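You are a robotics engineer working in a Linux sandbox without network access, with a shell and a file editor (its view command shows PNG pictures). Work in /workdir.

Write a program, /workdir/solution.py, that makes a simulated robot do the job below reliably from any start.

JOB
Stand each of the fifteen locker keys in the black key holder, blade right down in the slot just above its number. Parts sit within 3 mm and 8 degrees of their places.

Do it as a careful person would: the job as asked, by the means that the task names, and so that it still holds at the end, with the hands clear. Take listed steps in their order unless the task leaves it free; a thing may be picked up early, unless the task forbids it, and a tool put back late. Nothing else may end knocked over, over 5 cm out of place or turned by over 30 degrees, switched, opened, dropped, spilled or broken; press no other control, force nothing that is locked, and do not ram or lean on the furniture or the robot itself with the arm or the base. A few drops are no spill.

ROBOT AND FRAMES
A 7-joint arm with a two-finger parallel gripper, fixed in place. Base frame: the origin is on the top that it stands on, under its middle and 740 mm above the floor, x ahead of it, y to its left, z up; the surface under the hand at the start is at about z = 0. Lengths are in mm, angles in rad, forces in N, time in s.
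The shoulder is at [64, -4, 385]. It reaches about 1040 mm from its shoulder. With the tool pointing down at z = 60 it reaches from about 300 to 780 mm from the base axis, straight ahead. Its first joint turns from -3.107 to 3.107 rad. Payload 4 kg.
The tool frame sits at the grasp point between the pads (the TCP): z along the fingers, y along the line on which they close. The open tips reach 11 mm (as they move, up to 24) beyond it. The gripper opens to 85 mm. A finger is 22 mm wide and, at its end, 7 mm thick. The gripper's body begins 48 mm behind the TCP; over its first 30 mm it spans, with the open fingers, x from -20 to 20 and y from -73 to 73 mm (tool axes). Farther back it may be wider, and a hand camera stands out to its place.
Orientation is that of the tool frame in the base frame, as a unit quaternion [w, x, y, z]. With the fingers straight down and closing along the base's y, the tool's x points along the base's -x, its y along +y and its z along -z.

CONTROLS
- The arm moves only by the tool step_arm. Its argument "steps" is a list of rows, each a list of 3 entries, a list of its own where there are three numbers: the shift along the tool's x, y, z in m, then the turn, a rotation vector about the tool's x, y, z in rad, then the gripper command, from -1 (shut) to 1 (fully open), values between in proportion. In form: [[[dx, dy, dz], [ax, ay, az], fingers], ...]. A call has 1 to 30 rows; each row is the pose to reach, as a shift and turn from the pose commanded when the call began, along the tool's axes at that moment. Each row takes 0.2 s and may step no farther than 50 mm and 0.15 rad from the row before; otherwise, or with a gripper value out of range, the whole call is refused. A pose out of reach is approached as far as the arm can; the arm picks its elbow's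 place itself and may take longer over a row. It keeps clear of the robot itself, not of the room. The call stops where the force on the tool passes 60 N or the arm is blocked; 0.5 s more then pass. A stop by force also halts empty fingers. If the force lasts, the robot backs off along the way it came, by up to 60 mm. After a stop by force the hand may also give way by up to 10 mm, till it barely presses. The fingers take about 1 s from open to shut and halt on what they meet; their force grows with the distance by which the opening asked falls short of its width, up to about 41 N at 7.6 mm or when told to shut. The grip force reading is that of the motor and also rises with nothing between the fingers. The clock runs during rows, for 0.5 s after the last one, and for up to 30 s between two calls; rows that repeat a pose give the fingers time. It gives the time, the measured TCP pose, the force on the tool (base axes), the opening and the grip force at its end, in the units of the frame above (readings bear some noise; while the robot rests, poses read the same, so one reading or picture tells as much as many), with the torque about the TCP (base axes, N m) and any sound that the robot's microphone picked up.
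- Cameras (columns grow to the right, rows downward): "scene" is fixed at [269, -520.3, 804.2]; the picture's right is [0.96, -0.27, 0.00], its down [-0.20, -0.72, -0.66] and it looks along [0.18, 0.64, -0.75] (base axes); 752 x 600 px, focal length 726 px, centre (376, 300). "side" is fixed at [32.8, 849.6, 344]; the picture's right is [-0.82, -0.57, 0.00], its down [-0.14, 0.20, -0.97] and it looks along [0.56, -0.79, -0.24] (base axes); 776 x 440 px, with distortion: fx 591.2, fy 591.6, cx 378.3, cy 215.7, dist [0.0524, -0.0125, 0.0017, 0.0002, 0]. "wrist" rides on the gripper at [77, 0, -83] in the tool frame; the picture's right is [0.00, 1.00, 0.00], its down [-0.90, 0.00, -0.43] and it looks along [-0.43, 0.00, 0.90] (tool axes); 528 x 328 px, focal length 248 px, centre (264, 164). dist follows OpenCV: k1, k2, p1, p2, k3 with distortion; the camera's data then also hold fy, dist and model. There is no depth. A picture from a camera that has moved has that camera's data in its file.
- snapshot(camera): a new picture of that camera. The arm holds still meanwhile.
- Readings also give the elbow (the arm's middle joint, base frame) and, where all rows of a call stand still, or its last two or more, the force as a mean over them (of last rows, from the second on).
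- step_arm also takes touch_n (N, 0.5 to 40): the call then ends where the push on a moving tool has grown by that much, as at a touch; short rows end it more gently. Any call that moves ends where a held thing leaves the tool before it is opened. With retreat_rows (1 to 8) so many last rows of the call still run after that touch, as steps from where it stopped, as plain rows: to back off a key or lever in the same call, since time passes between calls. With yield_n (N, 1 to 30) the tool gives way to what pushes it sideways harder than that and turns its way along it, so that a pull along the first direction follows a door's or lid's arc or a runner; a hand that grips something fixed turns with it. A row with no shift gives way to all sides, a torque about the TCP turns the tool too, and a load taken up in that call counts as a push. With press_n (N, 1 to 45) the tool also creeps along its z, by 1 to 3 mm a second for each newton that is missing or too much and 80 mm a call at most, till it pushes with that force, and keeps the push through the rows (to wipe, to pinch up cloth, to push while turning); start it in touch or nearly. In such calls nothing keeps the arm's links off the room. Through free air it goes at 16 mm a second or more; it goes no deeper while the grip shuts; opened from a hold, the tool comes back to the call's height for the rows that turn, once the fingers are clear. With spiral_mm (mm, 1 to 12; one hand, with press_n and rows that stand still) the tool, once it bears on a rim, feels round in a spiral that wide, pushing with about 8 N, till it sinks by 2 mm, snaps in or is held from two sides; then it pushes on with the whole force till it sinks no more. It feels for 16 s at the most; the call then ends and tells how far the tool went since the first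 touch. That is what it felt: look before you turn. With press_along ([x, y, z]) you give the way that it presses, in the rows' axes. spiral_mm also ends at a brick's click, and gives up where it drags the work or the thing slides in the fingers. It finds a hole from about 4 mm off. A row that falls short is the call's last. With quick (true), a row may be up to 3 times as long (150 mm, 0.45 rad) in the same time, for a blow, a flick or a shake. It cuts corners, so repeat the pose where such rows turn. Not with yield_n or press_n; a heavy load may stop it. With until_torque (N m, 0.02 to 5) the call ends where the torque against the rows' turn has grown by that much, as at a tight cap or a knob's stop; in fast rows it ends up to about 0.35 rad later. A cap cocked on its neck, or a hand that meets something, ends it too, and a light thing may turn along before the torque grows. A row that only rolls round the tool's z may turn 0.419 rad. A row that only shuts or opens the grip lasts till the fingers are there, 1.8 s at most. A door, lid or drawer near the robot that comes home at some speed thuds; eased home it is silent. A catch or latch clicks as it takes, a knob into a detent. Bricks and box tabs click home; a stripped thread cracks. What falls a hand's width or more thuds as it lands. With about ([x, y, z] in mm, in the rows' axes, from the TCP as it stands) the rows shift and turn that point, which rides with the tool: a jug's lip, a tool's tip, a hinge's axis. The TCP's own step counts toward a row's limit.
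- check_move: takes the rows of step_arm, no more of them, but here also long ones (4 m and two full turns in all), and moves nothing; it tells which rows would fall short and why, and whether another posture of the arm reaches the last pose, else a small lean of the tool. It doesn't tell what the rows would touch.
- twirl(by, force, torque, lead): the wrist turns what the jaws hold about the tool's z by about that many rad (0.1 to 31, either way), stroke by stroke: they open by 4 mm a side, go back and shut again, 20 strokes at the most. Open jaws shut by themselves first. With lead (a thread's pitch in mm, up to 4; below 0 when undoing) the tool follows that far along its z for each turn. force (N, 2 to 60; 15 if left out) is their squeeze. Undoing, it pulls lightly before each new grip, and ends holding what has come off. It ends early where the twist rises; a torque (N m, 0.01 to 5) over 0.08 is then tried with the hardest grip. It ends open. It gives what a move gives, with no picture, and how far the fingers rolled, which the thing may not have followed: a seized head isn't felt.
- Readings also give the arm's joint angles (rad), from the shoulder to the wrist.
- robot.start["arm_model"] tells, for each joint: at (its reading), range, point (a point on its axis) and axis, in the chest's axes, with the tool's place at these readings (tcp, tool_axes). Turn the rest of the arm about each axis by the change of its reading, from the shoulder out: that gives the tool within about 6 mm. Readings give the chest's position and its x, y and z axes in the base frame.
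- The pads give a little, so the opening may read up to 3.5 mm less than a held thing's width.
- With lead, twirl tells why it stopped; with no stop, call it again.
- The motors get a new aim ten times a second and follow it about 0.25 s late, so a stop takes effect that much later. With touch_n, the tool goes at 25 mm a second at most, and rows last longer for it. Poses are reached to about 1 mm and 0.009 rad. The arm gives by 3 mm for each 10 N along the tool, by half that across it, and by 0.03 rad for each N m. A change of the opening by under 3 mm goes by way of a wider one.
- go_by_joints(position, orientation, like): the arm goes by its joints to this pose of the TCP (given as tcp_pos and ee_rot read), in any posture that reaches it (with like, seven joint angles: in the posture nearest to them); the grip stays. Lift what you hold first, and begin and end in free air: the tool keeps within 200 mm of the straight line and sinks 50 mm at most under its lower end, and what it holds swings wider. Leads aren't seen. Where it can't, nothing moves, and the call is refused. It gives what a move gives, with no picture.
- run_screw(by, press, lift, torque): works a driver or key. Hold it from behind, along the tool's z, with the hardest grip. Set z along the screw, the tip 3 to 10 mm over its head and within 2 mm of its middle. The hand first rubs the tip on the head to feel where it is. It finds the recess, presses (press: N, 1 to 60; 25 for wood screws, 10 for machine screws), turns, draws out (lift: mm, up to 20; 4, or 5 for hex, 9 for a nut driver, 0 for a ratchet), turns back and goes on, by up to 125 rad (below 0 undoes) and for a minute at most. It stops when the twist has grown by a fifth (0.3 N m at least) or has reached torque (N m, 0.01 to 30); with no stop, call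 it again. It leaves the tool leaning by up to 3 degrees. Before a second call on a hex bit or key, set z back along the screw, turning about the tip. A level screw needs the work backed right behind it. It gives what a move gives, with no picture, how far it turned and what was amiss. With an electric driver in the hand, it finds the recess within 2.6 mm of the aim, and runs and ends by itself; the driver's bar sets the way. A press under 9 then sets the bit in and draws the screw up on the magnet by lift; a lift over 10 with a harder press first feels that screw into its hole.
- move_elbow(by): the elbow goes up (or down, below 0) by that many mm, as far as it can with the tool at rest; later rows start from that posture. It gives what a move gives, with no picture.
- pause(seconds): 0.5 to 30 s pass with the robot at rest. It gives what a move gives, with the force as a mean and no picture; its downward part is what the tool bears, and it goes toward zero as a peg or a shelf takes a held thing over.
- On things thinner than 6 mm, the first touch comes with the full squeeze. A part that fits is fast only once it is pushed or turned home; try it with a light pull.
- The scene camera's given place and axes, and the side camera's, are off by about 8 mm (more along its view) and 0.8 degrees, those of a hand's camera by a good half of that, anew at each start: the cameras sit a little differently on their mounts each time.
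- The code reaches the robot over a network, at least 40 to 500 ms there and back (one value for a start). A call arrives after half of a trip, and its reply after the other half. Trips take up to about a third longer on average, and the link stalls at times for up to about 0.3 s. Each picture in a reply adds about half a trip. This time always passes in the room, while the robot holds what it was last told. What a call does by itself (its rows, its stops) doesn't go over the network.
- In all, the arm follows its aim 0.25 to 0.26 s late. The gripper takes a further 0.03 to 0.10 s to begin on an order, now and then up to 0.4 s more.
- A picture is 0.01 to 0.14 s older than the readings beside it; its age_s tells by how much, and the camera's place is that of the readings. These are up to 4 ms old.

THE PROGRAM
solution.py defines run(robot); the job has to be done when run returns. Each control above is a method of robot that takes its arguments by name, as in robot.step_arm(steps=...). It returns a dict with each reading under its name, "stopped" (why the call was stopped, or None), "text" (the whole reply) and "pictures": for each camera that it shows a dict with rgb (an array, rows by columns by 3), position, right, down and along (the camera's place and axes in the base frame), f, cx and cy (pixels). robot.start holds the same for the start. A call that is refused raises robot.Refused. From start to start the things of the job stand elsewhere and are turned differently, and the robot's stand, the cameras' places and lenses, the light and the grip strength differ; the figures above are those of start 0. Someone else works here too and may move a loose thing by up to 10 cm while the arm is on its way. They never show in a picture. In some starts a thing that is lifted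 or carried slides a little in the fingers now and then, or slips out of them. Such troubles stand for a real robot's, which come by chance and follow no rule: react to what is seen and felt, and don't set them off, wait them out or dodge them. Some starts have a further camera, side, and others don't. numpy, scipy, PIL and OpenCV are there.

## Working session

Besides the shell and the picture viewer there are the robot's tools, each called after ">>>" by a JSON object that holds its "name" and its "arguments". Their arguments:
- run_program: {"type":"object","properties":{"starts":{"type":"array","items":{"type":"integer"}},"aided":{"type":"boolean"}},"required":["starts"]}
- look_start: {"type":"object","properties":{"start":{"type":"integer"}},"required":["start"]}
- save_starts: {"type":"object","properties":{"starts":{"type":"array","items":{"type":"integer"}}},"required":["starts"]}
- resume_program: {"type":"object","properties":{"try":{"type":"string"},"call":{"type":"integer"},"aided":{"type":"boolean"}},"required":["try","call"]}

Start 0 reads:
time: 0.0
tcp_pos: [373.6, 365.8, 262.1]
ee_rot: [0.0, 0.0, 1.0, 0.0]
ft_force: [0.2, 0.3, -0.6]
torque: [-0.01, 0.0, -0.01]
gripper_width: 85.4
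grasp_force: 0.0
joint angles: [0.764, 0.555, -0.147, 1.6, 0.093, 0.993, 2.201]
elbow: [222.9, 148.9, 743.1]
chest position: [-0.1, -0.1, 384.9]
chest axes: [[1.0, -0.0002, 0.0], [0.0002, 1.0, 0.0], [0.0, 0.0, 1.0]]
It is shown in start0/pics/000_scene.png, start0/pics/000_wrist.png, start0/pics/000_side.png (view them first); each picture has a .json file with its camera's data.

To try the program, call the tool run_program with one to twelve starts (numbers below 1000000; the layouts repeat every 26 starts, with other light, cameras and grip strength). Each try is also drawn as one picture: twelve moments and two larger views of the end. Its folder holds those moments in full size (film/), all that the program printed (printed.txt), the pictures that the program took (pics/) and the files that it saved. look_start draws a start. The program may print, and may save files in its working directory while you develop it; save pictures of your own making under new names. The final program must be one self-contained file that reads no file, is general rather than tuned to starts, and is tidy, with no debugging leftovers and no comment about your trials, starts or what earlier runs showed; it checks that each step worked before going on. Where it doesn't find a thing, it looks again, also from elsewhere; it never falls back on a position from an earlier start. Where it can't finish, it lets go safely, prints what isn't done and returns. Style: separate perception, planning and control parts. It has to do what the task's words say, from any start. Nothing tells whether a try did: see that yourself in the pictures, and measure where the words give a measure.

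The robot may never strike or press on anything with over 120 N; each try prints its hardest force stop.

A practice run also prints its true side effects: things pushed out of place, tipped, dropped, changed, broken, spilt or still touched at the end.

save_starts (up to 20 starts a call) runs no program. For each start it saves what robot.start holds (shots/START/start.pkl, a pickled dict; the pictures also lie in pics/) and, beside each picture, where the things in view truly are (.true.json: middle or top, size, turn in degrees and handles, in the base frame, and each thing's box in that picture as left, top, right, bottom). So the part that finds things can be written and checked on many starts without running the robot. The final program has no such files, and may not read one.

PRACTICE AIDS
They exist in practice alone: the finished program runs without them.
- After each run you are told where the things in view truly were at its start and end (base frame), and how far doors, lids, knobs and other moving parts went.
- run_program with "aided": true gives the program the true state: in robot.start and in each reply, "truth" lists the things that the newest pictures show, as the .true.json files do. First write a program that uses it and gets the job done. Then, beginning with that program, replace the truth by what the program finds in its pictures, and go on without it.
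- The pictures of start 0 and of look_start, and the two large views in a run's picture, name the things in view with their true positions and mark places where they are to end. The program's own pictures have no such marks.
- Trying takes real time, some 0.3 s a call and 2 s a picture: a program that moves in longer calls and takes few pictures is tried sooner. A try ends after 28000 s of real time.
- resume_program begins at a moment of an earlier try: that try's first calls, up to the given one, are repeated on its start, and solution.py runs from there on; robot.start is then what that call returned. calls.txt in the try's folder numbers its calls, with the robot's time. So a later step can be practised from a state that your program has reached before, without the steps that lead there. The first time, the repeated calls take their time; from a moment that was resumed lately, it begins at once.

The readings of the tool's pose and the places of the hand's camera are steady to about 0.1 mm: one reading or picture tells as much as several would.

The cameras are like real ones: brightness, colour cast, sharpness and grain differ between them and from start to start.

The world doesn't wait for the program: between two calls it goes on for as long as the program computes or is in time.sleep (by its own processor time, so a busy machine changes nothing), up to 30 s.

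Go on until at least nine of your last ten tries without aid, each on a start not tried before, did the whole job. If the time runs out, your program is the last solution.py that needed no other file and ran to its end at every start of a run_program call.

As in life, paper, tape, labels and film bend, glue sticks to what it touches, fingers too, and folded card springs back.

```bash
cd /workdir; ls -laR . | head -50; cat start0/pics/*.json; nproc; free -g
```

```text
.:
total 16
drwxr-xr-x  4 agent agent 4096 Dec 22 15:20 .
drwxr-xr-x 22 root  root  4096 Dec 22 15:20 ..
drwxr-xr-x  2 agent agent 4096 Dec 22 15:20 pics
drwxr-xr-x  3 agent agent 4096 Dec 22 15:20 start0

./pics:
total 8
drwxr-xr-x 2 agent agent 4096 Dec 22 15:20 .
drwxr-xr-x 4 agent agent 4096 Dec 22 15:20 ..

./start0:
total 12
drwxr-xr-x 3 agent agent 4096 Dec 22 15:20 .
drwxr-xr-x 4 agent agent 4096 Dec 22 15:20 ..
drwxr-xr-x 2 agent agent 4096 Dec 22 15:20 pics

./start0/pics:
total 1152
drwxr-xr-x 2 agent agent   4096 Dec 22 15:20 .
drwxr-xr-x 3 agent agent   4096 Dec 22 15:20 ..
-rw-r--r-- 1 agent agent    194 Jan  1  1970 000_scene.json
-rw-r--r-- 1 agent agent 531173 Jan  1  1970 000_scene.png
-rw-r--r-- 1 agent agent    273 Jan  1  1970 000_side.json
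-rw-r--r-- 1 agent agent 405578 Jan  1  1970 000_side.png
-rw-r--r-- 1 agent agent    190 Jan  1  1970 000_wrist.json
-rw-r--r-- 1 agent agent 213409 Jan  1  1970 000_wrist.png
{"position": [269.0, -520.3, 804.2], "right": [0.964, -0.266, 0.0], "down": [-0.1994, -0.7225, -0.6619], "along": [0.1761, 0.6381, -0.7496], "f": 725.6, "cx": 376.0, "cy": 300.0, "age_s": 0.031}{"position": [32.8, 849.6, 344.0], "right": [-0.8197, -0.5728, 0.0], "down": [-0.1401, 0.2005, -0.9696], "along": [0.5554, -0.7948, -0.2445], "f": 591.2, "cx": 378.3, "cy": 215.7, "fy": 591.6, "dist": [0.0524, -0.0125, 0.0017, 0.0002, 0], "model": "radial", "age_s": 0.031}{"position": [297.1, 365.8, 345.0], "right": [-0.0018, 1.0, 0.0006], "down": [0.9023, 0.0014, 0.431], "along": [0.431, 0.0013, -0.9023], "f": 247.6, "cx": 264.0, "cy": 164.0, "age_s": 0.031}2
               total        used        free      shared  buff/cache   available
Mem:               3           0           3           0           0           3
Swap:              0           0           0
```

View /workdir/start0/pics/000_scene.png

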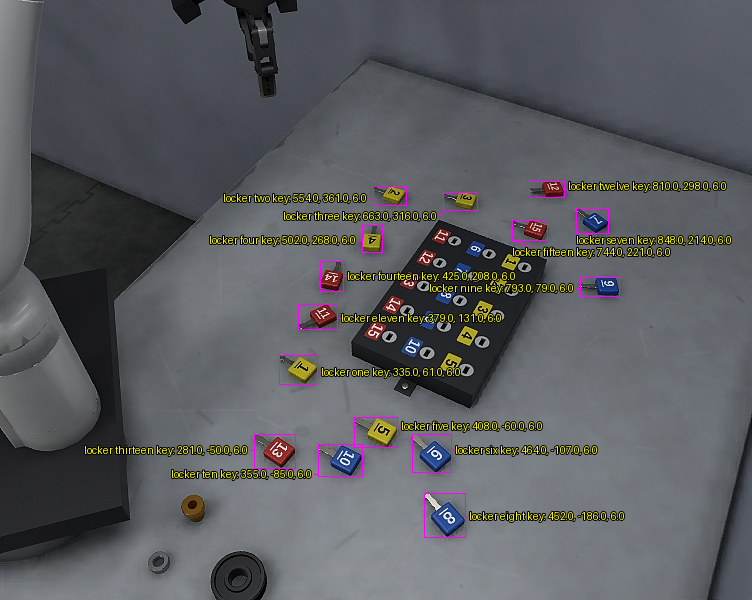

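View /workdir/start0/pics/000_wrist.png

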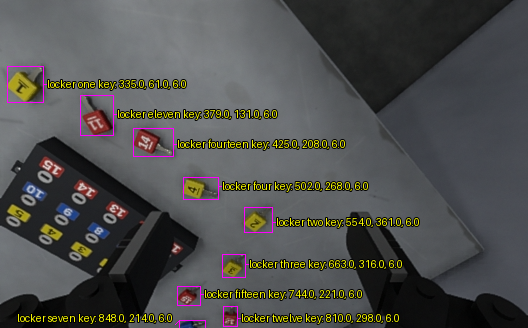

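View /workdir/start0/pics/000_side.png

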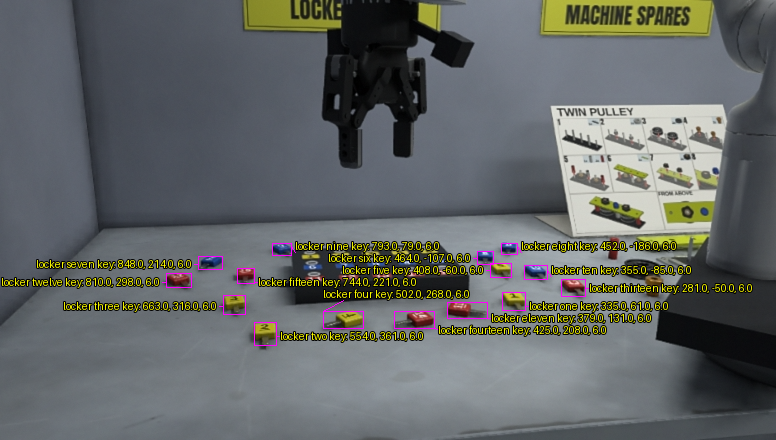

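>>> {"name": "save_starts", "arguments": {"starts": [0,1,2,3,4,5,6,7,8,9,10,11,12]}}

```text
shots/0: start.pkl, pics/000_scene.true.json, pics/000_wrist.true.json, pics/000_side.true.json
shots/1: start.pkl, pics/000_scene.true.json, pics/000_wrist.true.json, pics/000_side.true.json
shots/2: start.pkl, pics/000_scene.true.json, pics/000_wrist.true.json, pics/000_side.true.json
shots/3: start.pkl, pics/000_scene.true.json, pics/000_wrist.true.json, pics/000_side.true.json
shots/4: start.pkl, pics/000_scene.true.json, pics/000_wrist.true.json, pics/000_side.true.json
shots/5: start.pkl, pics/000_scene.true.json, pics/000_wrist.true.json, pics/000_side.true.json
shots/6: start.pkl, pics/000_scene.true.json, pics/000_wrist.true.json, pics/000_side.true.json
shots/7: start.pkl, pics/000_scene.true.json, pics/000_wrist.true.json, pics/000_side.true.json
shots/8: start.pkl, pics/000_scene.true.json, pics/000_wrist.true.json, pics/000_side.true.json
shots/9: start.pkl, pics/000_scene.true.json, pics/000_wrist.true.json, pics/000_side.true.json
shots/10: start.pkl, pics/000_scene.true.json, pics/000_wrist.true.json, pics/000_side.true.json
shots/11: start.pkl, pics/000_scene.true.json, pics/000_wrist.true.json, pics/000_side.true.json
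shots/12: start.pkl, pics/000_scene.true.json, pics/000_wrist.true.json, pics/000_side.true.json
```

>>> {"name": "save_starts", "arguments": {"starts": [13,14,15,16,17,18,19,20,21,22,23,24,25]}}

```text
shots/13: start.pkl, pics/000_scene.true.json, pics/000_wrist.true.json, pics/000_side.true.json
shots/14: start.pkl, pics/000_scene.true.json, pics/000_wrist.true.json, pics/000_side.true.json
shots/15: start.pkl, pics/000_scene.true.json, pics/000_wrist.true.json, pics/000_side.true.json
shots/16: start.pkl, pics/000_scene.true.json, pics/000_wrist.true.json, pics/000_side.true.json
shots/17: start.pkl, pics/000_scene.true.json, pics/000_wrist.true.json, pics/000_side.true.json
shots/18: start.pkl, pics/000_scene.true.json, pics/000_wrist.true.json, pics/000_side.true.json
shots/19: start.pkl, pics/000_scene.true.json, pics/000_wrist.true.json, pics/000_side.true.json
shots/20: start.pkl, pics/000_scene.true.json, pics/000_wrist.true.json, pics/000_side.true.json
shots/21: start.pkl, pics/000_scene.true.json, pics/000_wrist.true.json, pics/000_side.true.json
shots/22: start.pkl, pics/000_scene.true.json, pics/000_wrist.true.json, pics/000_side.true.json
shots/23: start.pkl, pics/000_scene.true.json, pics/000_wrist.true.json, pics/000_side.true.json
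shots/24: start.pkl, pics/000_scene.true.json, pics/000_wrist.true.json, pics/000_side.true.json
shots/25: start.pkl, pics/000_scene.true.json, pics/000_wrist.true.json, pics/000_side.true.json
```

```bash
cd /workdir; ls -R shots/0; cat shots/0/pics/000_scene.true.json; python3 -c "
import pickle
d=pickle.load(open('shots/0/start.pkl','rb'))
for k,v in d.items():
    if k=='pictures':
        for c,p in v.items(): print(c,{a:(b.shape if a=='rgb' else b) for a,b in p.items()})
    else: print(k,repr(v))
"; python3 -V; pip list 2>/dev/null
```

```text
shots/0:
pics
start.pkl

shots/0/pics:
000_scene.json
000_scene.png
000_scene.true.json
000_side.json
000_side.png
000_side.true.json
000_wrist.json
000_wrist.png
000_wrist.true.json
{"time_s": 0.0, "things": [{"name": "locker one key", "centre": [335.0, 61.0, 6.0], "size": [28.0, 12.0, 54.0], "yaw": -141.0, "tilt": 90, "foot_top_z": [0.0, 12.0], "box": [279, 355, 317, 384]}, {"name": "locker two key", "centre": [554.0, 361.0, 6.0], "size": [28.0, 12.0, 54.0], "yaw": -133.0, "tilt": 90, "foot_top_z": [0.0, 12.0], "box": [373, 186, 406, 205]}, {"name": "locker three key", "centre": [663.0, 316.0, 6.0], "size": [28.0, 12.0, 54.0], "yaw": -125.0, "tilt": 90, "foot_top_z": [0.0, 12.0], "box": [443, 192, 477, 210]}, {"name": "locker four key", "centre": [502.0, 268.0, 6.0], "size": [28.0, 12.0, 54.0], "yaw": 157.0, "tilt": 90, "foot_top_z": [0.0, 12.0], "box": [362, 225, 382, 252]}, {"name": "locker five key", "centre": [408.0, -60.0, 6.0], "size": [28.0, 12.0, 54.0], "yaw": -136.0, "tilt": 90, "foot_top_z": [0.0, 12.0], "box": [354, 417, 397, 447]}, {"name": "locker six key", "centre": [464.0, -107.0, 6.0], "size": [28.0, 12.0, 54.0], "yaw": -153.0, "tilt": 90, "foot_top_z": [0.0, 12.0], "box": [412, 434, 451, 472]}, {"name":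 "locker seven key", "centre": [848.0, 214.0, 6.0], "size": [28.0, 12.0, 54.0], "yaw": -159.0, "tilt": 90, "foot_top_z": [0.0, 12.0], "box": [576, 208, 608, 233]}, {"name": "locker eight key", "centre": [452.0, -186.0, 6.0], "size": [28.0, 12.0, 54.0], "yaw": -159.0, "tilt": 90, "foot_top_z": [0.0, 12.0], "box": [424, 493, 465, 537]}, {"name": "locker nine key", "centre": [793.0, 79.0, 6.0], "size": [28.0, 12.0, 54.0], "yaw": -108.0, "tilt": 90, "foot_top_z": [0.0, 12.0], "box": [580, 277, 619, 296]}, {"name": "locker ten key", "centre": [355.0, -85.0, 6.0], "size": [28.0, 12.0, 54.0], "yaw": -135.0, "tilt": 90, "foot_top_z": [0.0, 12.0], "box": [318, 444, 362, 476]}, {"name": "locker eleven key", "centre": [379.0, 131.0, 6.0], "size": [28.0, 12.0, 54.0], "yaw": -73.0, "tilt": 90, "foot_top_z": [0.0, 12.0], "box": [298, 304, 337, 329]}, {"name": "locker twelve key", "centre": [810.0, 298.0, 6.0], "size": [28.0, 12.0, 54.0], "yaw": -101.0, "tilt": 90, "foot_top_z": [0.0, 12.0], "box": [529, 181, 564, 197]}, {"name": "locker thirteen key", "centre": [281.0, -50.0, 6.0], "size": [28.0, 12.0, 54.0], "yaw": -141.0, "tilt": 90, "foot_top_z": [0.0, 12.0], "box": [254, 434, 295, 468]}, {"name": "locker fourteen key", "centre": [425.0, 208.0, 6.0], "size": [28.0, 12.0, 54.0], "yaw": 149.0, "tilt": 90, "foot_top_z": [0.0, 12.0], "box": [320, 261, 343, 291]}, {"name": "locker fifteen key", "centre": [744.0, 221.0, 6.0], "size": [28.0, 12.0, 54.0], "yaw": -133.0, "tilt": 90, "foot_top_z": [0.0, 12.0], "box": [512, 220, 547, 240]}]}stopped None
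text 'time: 0.0\ntcp_pos: [373.6, 365.8, 262.1]\nee_rot: [0.0, 0.0, 1.0, 0.0]\nft_force: [0.2, 0.3, -0.6]\ntorque: [-0.01, 0.0, -0.01]\ngripper_width: 85.4\ngrasp_force: 0.0\njoint angles: [0.764, 0.555, -0.147, 1.6, 0.093, 0.993, 2.201]\nelbow: [222.9, 148.9, 743.1]\nchest position: [-0.1, -0.1, 384.9]\nchest axes: [[1.0, -0.0002, 0.0], [0.0002, 1.0, 0.0], [0.0, 0.0, 1.0]]'
time 0.0
tcp_pos [373.6, 365.8, 262.1]
ee_rot [0.0, 0.0, 1.0, 0.0]
ft_force [0.2, 0.3, -0.6]
torque [-0.01, 0.0, -0.01]
gripper_width 85.4
grasp_force 0.0
joint angles [0.764, 0.555, -0.147, 1.6, 0.093, 0.993, 2.201]
elbow [222.9, 148.9, 743.1]
chest position [-0.1, -0.1, 384.9]
chest axes [[1.0, -0.0002, 0.0], [0.0002, 1.0, 0.0], [0.0, 0.0, 1.0]]
scene {'position': array([ 269. , -520.3,  804.2]), 'right': array([ 0.964, -0.266,  0.   ]), 'down': array([-0.1994, -0.7225, -0.6619]), 'along': array([ 0.1761,  0.6381, -0.7496]), 'f': 725.6, 'cx': 376.0, 'cy': 300.0, 'age_s': 0.031, 'rgb': (600, 752, 3)}
wrist {'position': array([297.1, 365.8, 345. ]), 'right': array([-1.8e-03,  1.0e+00,  6.0e-04]), 'down': array([0.9023, 0.0014, 0.431 ]), 'along': array([ 0.431 ,  0.0013, -0.9023]), 'f': 247.6, 'cx': 264.0, 'cy': 164.0, 'age_s': 0.031, 'rgb': (328, 528, 3)}
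side {'position': array([ 32.8, 849.6, 344. ]), 'right': array([-0.8197, -0.5728,  0.    ]), 'down': array([-0.1401,  0.2005, -0.9696]), 'along': array([ 0.5554, -0.7948, -0.2445]), 'f': 591.2, 'cx': 378.3, 'cy': 215.7, 'fy': 591.6, 'dist': array([ 0.0524, -0.0125,  0.0017,  0.0002,  0.    ]), 'model': 'radial', 'age_s': 0.031, 'rgb': (440, 776, 3)}
arm_model {'at': [0.76445, 0.55501, -0.14696, 1.60082, 0.09215, 0.99239, 2.20138], 'range': [[-3.05433, 3.05433], [-2.19911, 2.19911], [-3.05433, 3.05433], [0.03491, 2.53073], [-3.05433, 3.05433], [-2.04204, 2.04204], [-3.05433, 3.05433]], 'point': [[60.0, 0.0, -128.3], [63.7, -3.9, 0.0], [148.2, 68.3, 178.8], [223.2, 149.0, 358.1], [321.2, 294.0, 244.7], [373.4, 365.7, 186.8], [373.2, 365.8, 19.3]], 'axis': [[0.0, 0.0, 1.0], [-0.6922, 0.7217, 0.0], [-0.3803, -0.3648, -0.8499], [-0.7745, 0.6279, 0.0771], [-0.4938, -0.6763, 0.5466], [-0.8076, 0.5897, 0.0], [0.0, -0.0001, 1.0]], 'slides': [False, False, False, False, False, False, False], 'tcp': [373.2, 365.8, -122.7], 'tool_axes': [[-1.0, 0.0002, 0.0], [0.0002, 1.0, 0.0001], [0.0, 0.0001, -1.0]]}
Python 3.13.15
```

```bash
cd /workdir; python3 -c "
import cv2, scipy, numpy, PIL; print(cv2.__version__, scipy.__version__, numpy.__version__, PIL.__version__)
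import numpy as np
for g in range(0,26,6):
    ims=[]
    for s in range(g,g+6):
        im=cv2.imread(f'shots/{s%26}/pics/000_scene.png'); 
        c=np.zeros((620,800,3),np.uint8); h,w=min(620,im.shape[0]),min(800,im.shape[1]); c[:h,:w]=im[:h,:w]
        cv2.putText(c,str(s),(10,30),0,1,(0,255,255),2); ims.append(c)
    cv2.imwrite(f'pics/m{g}.png',np.vstack([np.hstack(ims[:3]),np.hstack(ims[3:])]))
import pickle,json
for s in range(26):
    d=pickle.load(open(f'shots/{s}/start.pkl','rb'))
    print(s,d['tcp_pos'],d['ee_rot'],d['joint angles'],d['chest position'],[(c,p['rgb'].shape[:2],p['f'],p['position'].tolist(),'dist' in p) for c,p in d['pictures'].items()])
"; python3 -c "import mujoco" ; python3 -c "import torch"; python3 -c "import sklearn"; python3 -c "import matplotlib"; fc-list | head; which gcc g++
```

```text
4.12.0 1.16.1 2.3.5 12.3.0
0 [373.6, 365.8, 262.1] [0.0, 0.0, 1.0, 0.0] [0.764, 0.555, -0.147, 1.6, 0.093, 0.993, 2.201] [-0.1, -0.1, 384.9] [('scene', (600, 752), 725.6, [269.0, -520.3, 804.2], False), ('wrist', (328, 528), 247.6, [297.1, 365.8, 345.0], False), ('side', (440, 776), 591.2, [32.8, 849.6, 344.0], True)]
1 [468.7, 204.9, 294.6] [0.0, 0.0, 1.0, 0.0] [0.089, 0.525, -0.567, 1.627, 0.311, 1.082, 2.398] [0.0, -0.2, 384.8] [('scene', (600, 752), 590.3, [111.8, 680.8, 763.1], False), ('wrist', (328, 528), 247.6, [392.0, 204.8, 377.7], False), ('side', (440, 776), 591.2, [-36.8, -612.7, 429.7], True)]
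2 [460.3, 307.1, 267.3] [0.0, 0.0, 1.0, 0.0] [0.511, 0.602, -0.229, 1.506, 0.148, 1.051, 2.367] [-0.1, 0.1, 384.8] [('scene', (600, 752), 783.8, [163.9, -470.9, 878.4], False), ('wrist', (328, 528), 247.6, [383.1, 307.5, 350.1], False), ('side', (440, 776), 591.2, [-200.8, -927.2, 674.2], True)]
3 [519.5, -160.0, 322.7] [0.0, 0.0, 1.0, 0.0] [0.119, 0.555, 0.738, 1.508, -0.386, 1.227, -2.466] [-0.2, 0.0, 384.9] [('scene', (600, 752), 742.1, [-234.9, -465.8, 775.7], False), ('wrist', (328, 528), 247.6, [442.5, -159.3, 405.7], False), ('side', (440, 776), 591.2, [838.8, 834.8, 592.2], True)]
4 [469.3, -7.8, 339.1] [0.001, 0.001, 1.0, 0.0] [-0.843, 0.77, -1.478, 1.689, 0.777, 1.419, 2.395] [0.1, 0.1, 384.9] [('scene', (600, 752), 663.7, [83.5, 817.8, 634.8], False), ('wrist', (328, 528), 247.6, [392.2, -7.4, 422.1], False), ('side', (440, 776), 591.2, [-595.3, 733.2, 434.5], True)]
5 [282.6, 392.8, 334.8] [0.0, 0.0, 1.0, 0.0] [1.004, 0.403, -0.07, 1.587, 0.03, 1.152, 2.061] [0.0, -0.1, 384.8] [('scene', (600, 752), 558.6, [985.8, 234.1, 942.5], False), ('wrist', (328, 528), 247.6, [207.9, 393.1, 413.7], False), ('side', (440, 776), 591.2, [164.5, 1023.0, 437.0], True)]
6 [402.9, 364.1, 249.2] [0.0, 0.0, 1.0, 0.0] [0.733, 0.607, -0.129, 1.55, 0.087, 0.99, 2.255] [-0.2, -0.0, 384.8] [('scene', (600, 752), 727.8, [-252.0, 365.8, 869.8], False), ('wrist', (328, 528), 247.6, [325.7, 363.9, 331.9], False), ('side', (440, 776), 591.2, [-427.3, 871.5, 411.3], True)]
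7 [500.8, -225.1, 257.0] [0.0, 0.0, 1.0, 0.0] [-0.143, 0.616, 0.532, 1.578, -0.346, 1.044, -2.372] [-0.2, 0.1, 384.8] [('scene', (600, 752), 687.2, [370.3, 275.8, 900.4], False), ('wrist', (328, 528), 247.6, [423.5, -225.3, 340.0], False), ('side', (440, 776), 591.2, [373.0, 609.4, 371.5], True)]
8 [536.3, 87.6, 294.7] [0.0, 0.0, 1.0, 0.0] [-0.354, 0.698, -0.925, 1.524, 0.579, 1.215, 2.477] [-0.1, 0.1, 384.7] [('scene', (600, 752), 652.1, [-309.6, 860.2, 699.2], False), ('wrist', (328, 528), 247.6, [459.7, 88.1, 377.3], False), ('side', (440, 776), 591.2, [-905.1, 660.6, 527.4], True)]
9 [302.7, 429.8, 277.7] [0.0, 0.0, 1.0, 0.0] [0.983, 0.557, -0.113, 1.534, 0.068, 1.054, 2.028] [-0.1, 0.1, 384.9] [('scene', (600, 752), 824.2, [-278.2, 1378.8, 1001.0], False), ('wrist', (328, 528), 247.6, [225.5, 429.5, 360.6], False), ('side', (440, 776), 591.2, [109.5, 947.1, 414.1], True)]
10 [40.9, 430.7, 289.3] [0.0, 0.0, 1.0, 0.0] [1.491, 0.419, -0.169, 1.733, 0.082, 0.995, 1.452] [0.1, 0.2, 384.7] [('scene', (600, 752), 707.5, [623.3, -255.1, 715.1], False), ('wrist', (328, 528), 247.6, [-35.7, 431.0, 372.2], False), ('side', (440, 776), 569.4, [-465.2, 727.4, 398.3], True)]
11 [317.1, 345.3, 262.2] [0.0, 0.0, 1.0, 0.0] [0.84, 0.454, -0.124, 1.778, 0.068, 0.913, 2.149] [-0.1, -0.0, 384.9] [('scene', (600, 752), 656.6, [-264.8, 537.3, 888.2], False), ('wrist', (328, 528), 247.6, [240.4, 345.6, 345.0], False), ('side', (440, 776), 591.2, [-1231.1, 767.3, 758.2], True)]
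12 [520.8, -33.3, 326.9] [0.0, -0.001, 1.0, 0.0] [0.506, 0.539, 0.915, 1.59, -0.447, 1.234, -2.651] [-0.1, 0.3, 384.9] [('scene', (600, 752), 609.4, [598.9, -557.9, 884.2], False), ('wrist', (328, 528), 247.6, [444.3, -33.9, 409.9], False), ('side', (440, 776), 502.1, [382.4, -1002.6, 430.4], True)]
13 [352.6, 294.3, 246.4] [0.0, 0.0, 1.0, 0.0] [0.668, 0.452, -0.161, 1.852, 0.093, 0.846, 2.267] [-0.1, 0.1, 385.0] [('scene', (600, 752), 688.4, [294.0, -561.6, 704.1], False), ('wrist', (328, 528), 247.6, [276.1, 294.5, 329.2], False), ('side', (440, 776), 591.2, [24.1, 1197.6, 458.0], True)]
14 [459.1, -204.0, 356.1] [0.0, 0.0, 1.0, 0.0] [-0.079, 0.403, 0.578, 1.573, -0.229, 1.234, -2.447] [-0.0, -0.2, 384.8] [('scene', (600, 752), 608.1, [306.0, 782.8, 704.4], False), ('wrist', (328, 528), 247.6, [382.5, -203.8, 439.1], False), ('side', (440, 776), 591.2, [-200.6, 1062.5, 487.9], True)]
15 [352.1, 416.1, 273.4] [0.0, 0.0, 1.0, 0.0] [0.866, 0.597, -0.148, 1.484, 0.094, 1.068, 2.107] [0.0, -0.2, 384.8] [('scene', (600, 752), 692.9, [214.3, -485.9, 750.9], False), ('wrist', (328, 528), 247.6, [275.5, 416.1, 356.1], False), ('side', (440, 776), 591.2, [-206.4, 680.5, 408.1], True)]
16 [467.8, -21.3, 340.3] [0.0, 0.0, 1.0, 0.0] [-0.846, 0.628, -1.285, 1.691, 0.625, 1.306, 2.58] [0.1, -0.0, 384.8] [('scene', (600, 752), 644.3, [399.1, 709.1, 816.7], False), ('wrist', (328, 528), 247.6, [391.0, -21.2, 423.3], False), ('side', (440, 776), 591.2, [-162.5, 672.5, 389.1], True)]
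17 [485.1, -122.0, 333.8] [0.0, 0.0, 1.0, 0.0] [0.318, 0.478, 0.895, 1.644, -0.394, 1.211, -2.477] [0.2, -0.1, 384.9] [('scene', (600, 752), 737.8, [458.6, 835.9, 727.0], False), ('wrist', (328, 528), 247.6, [407.9, -122.4, 416.6], False), ('side', (440, 776), 591.2, [-222.1, 610.6, 433.7], True)]
18 [41.1, -454.0, 277.9] [0.0, 0.0, 1.0, 0.0] [-1.571, 0.471, 0.063, 1.681, -0.035, 0.991, -1.494] [0.1, 0.0, 385.0] [('scene', (600, 752), 672.0, [562.2, 170.6, 641.7], False), ('wrist', (328, 528), 247.6, [-36.0, -453.7, 360.8], False), ('side', (440, 776), 591.2, [1161.8, 151.2, 527.4], True)]
19 [450.5, 92.2, 348.8] [0.0, 0.0, 1.0, 0.0] [-0.489, 0.471, -1.049, 1.698, 0.431, 1.225, 2.478] [0.1, -0.1, 384.8] [('scene', (600, 752), 672.1, [-119.0, -355.8, 933.7], False), ('wrist', (328, 528), 247.6, [373.8, 92.7, 431.7], False), ('side', (440, 776), 591.2, [70.0, 945.9, 562.1], True)]
20 [267.0, 473.3, 312.5] [0.0, -0.001, 1.0, 0.0] [1.199, 0.564, 0.072, 1.395, -0.04, 1.185, 2.019] [0.1, -0.0, 384.7] [('scene', (600, 752), 660.6, [-289.9, 507.2, 892.7], False), ('wrist', (328, 528), 247.6, [190.3, 473.5, 395.5], False), ('side', (440, 776), 591.2, [-886.6, 326.7, 675.3], True)]
21 [427.2, -335.6, 258.4] [0.0, 0.0, 1.0, 0.0] [-0.682, 0.583, 0.098, 1.553, -0.063, 1.009, -2.344] [-0.0, 0.1, 384.8] [('scene', (600, 752), 707.8, [102.8, 656.8, 690.2], False), ('wrist', (328, 528), 247.6, [350.7, -335.3, 341.3], False), ('side', (440, 776), 591.2, [-432.8, 1332.6, 605.8], True)]
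22 [455.0, 164.4, 291.5] [0.0, 0.0, 1.0, 0.0] [-0.058, 0.489, -0.653, 1.728, 0.337, 1.04, 2.429] [-0.1, 0.0, 384.8] [('scene', (600, 752), 824.2, [39.1, 746.6, 1170.2], False), ('wrist', (328, 528), 247.6, [378.3, 165.1, 374.3], False), ('side', (440, 776), 536.9, [347.0, 965.8, 432.6], True)]
23 [307.5, 447.9, 263.2] [0.0, 0.0, 1.0, 0.0] [0.995, 0.613, -0.113, 1.487, 0.075, 1.047, 2.018] [0.0, 0.1, 384.9] [('scene', (600, 752), 638.4, [262.3, -497.4, 647.8], False), ('wrist', (328, 528), 247.6, [231.0, 447.6, 346.4], False), ('side', (440, 776), 591.2, [-351.7, 1006.8, 598.6], True)]
24 [370.3, 394.3, 298.7] [0.0, 0.0, 1.0, 0.0] [0.826, 0.552, -0.122, 1.47, 0.07, 1.124, 2.182] [-0.1, 0.1, 384.7] [('scene', (600, 752), 824.2, [129.9, -486.3, 1183.8], False), ('wrist', (328, 528), 247.6, [293.9, 394.6, 381.4], False), ('side', (440, 776), 591.2, [70.2, 861.4, 416.0], True)]
25 [445.0, -312.4, 356.4] [0.001, 0.0, 1.0, 0.0] [-0.454, 0.49, 0.372, 1.398, -0.18, 1.286, -2.306] [0.1, -0.1, 384.8] [('scene', (600, 752), 823.7, [-62.6, 507.2, 781.1], False), ('wrist', (328, 528), 247.6, [368.5, -312.4, 439.0], False), ('side', (440, 776), 591.2, [280.2, 920.9, 512.6], True)]Traceback (most recent call last):
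  File "<string>", line 1, in <module>
    import torch
ModuleNotFoundError: No module named 'torch'
Traceback (most recent call last):
  File "<string>", line 1, in <module>
    import sklearn
ModuleNotFoundError: No module named 'sklearn'
Traceback (most recent call last):
  File "<string>", line 1, in <module>
    import matplotlib
ModuleNotFoundError: No module named 'matplotlib'
bash: fc-list: command not found
which: no gcc in (/usr/local/sbin:/usr/local/bin:/usr/sbin:/usr/bin:/sbin:/bin)
which: no g++ in (/usr/local/sbin:/usr/local/bin:/usr/sbin:/usr/bin:/sbin:/bin)
```

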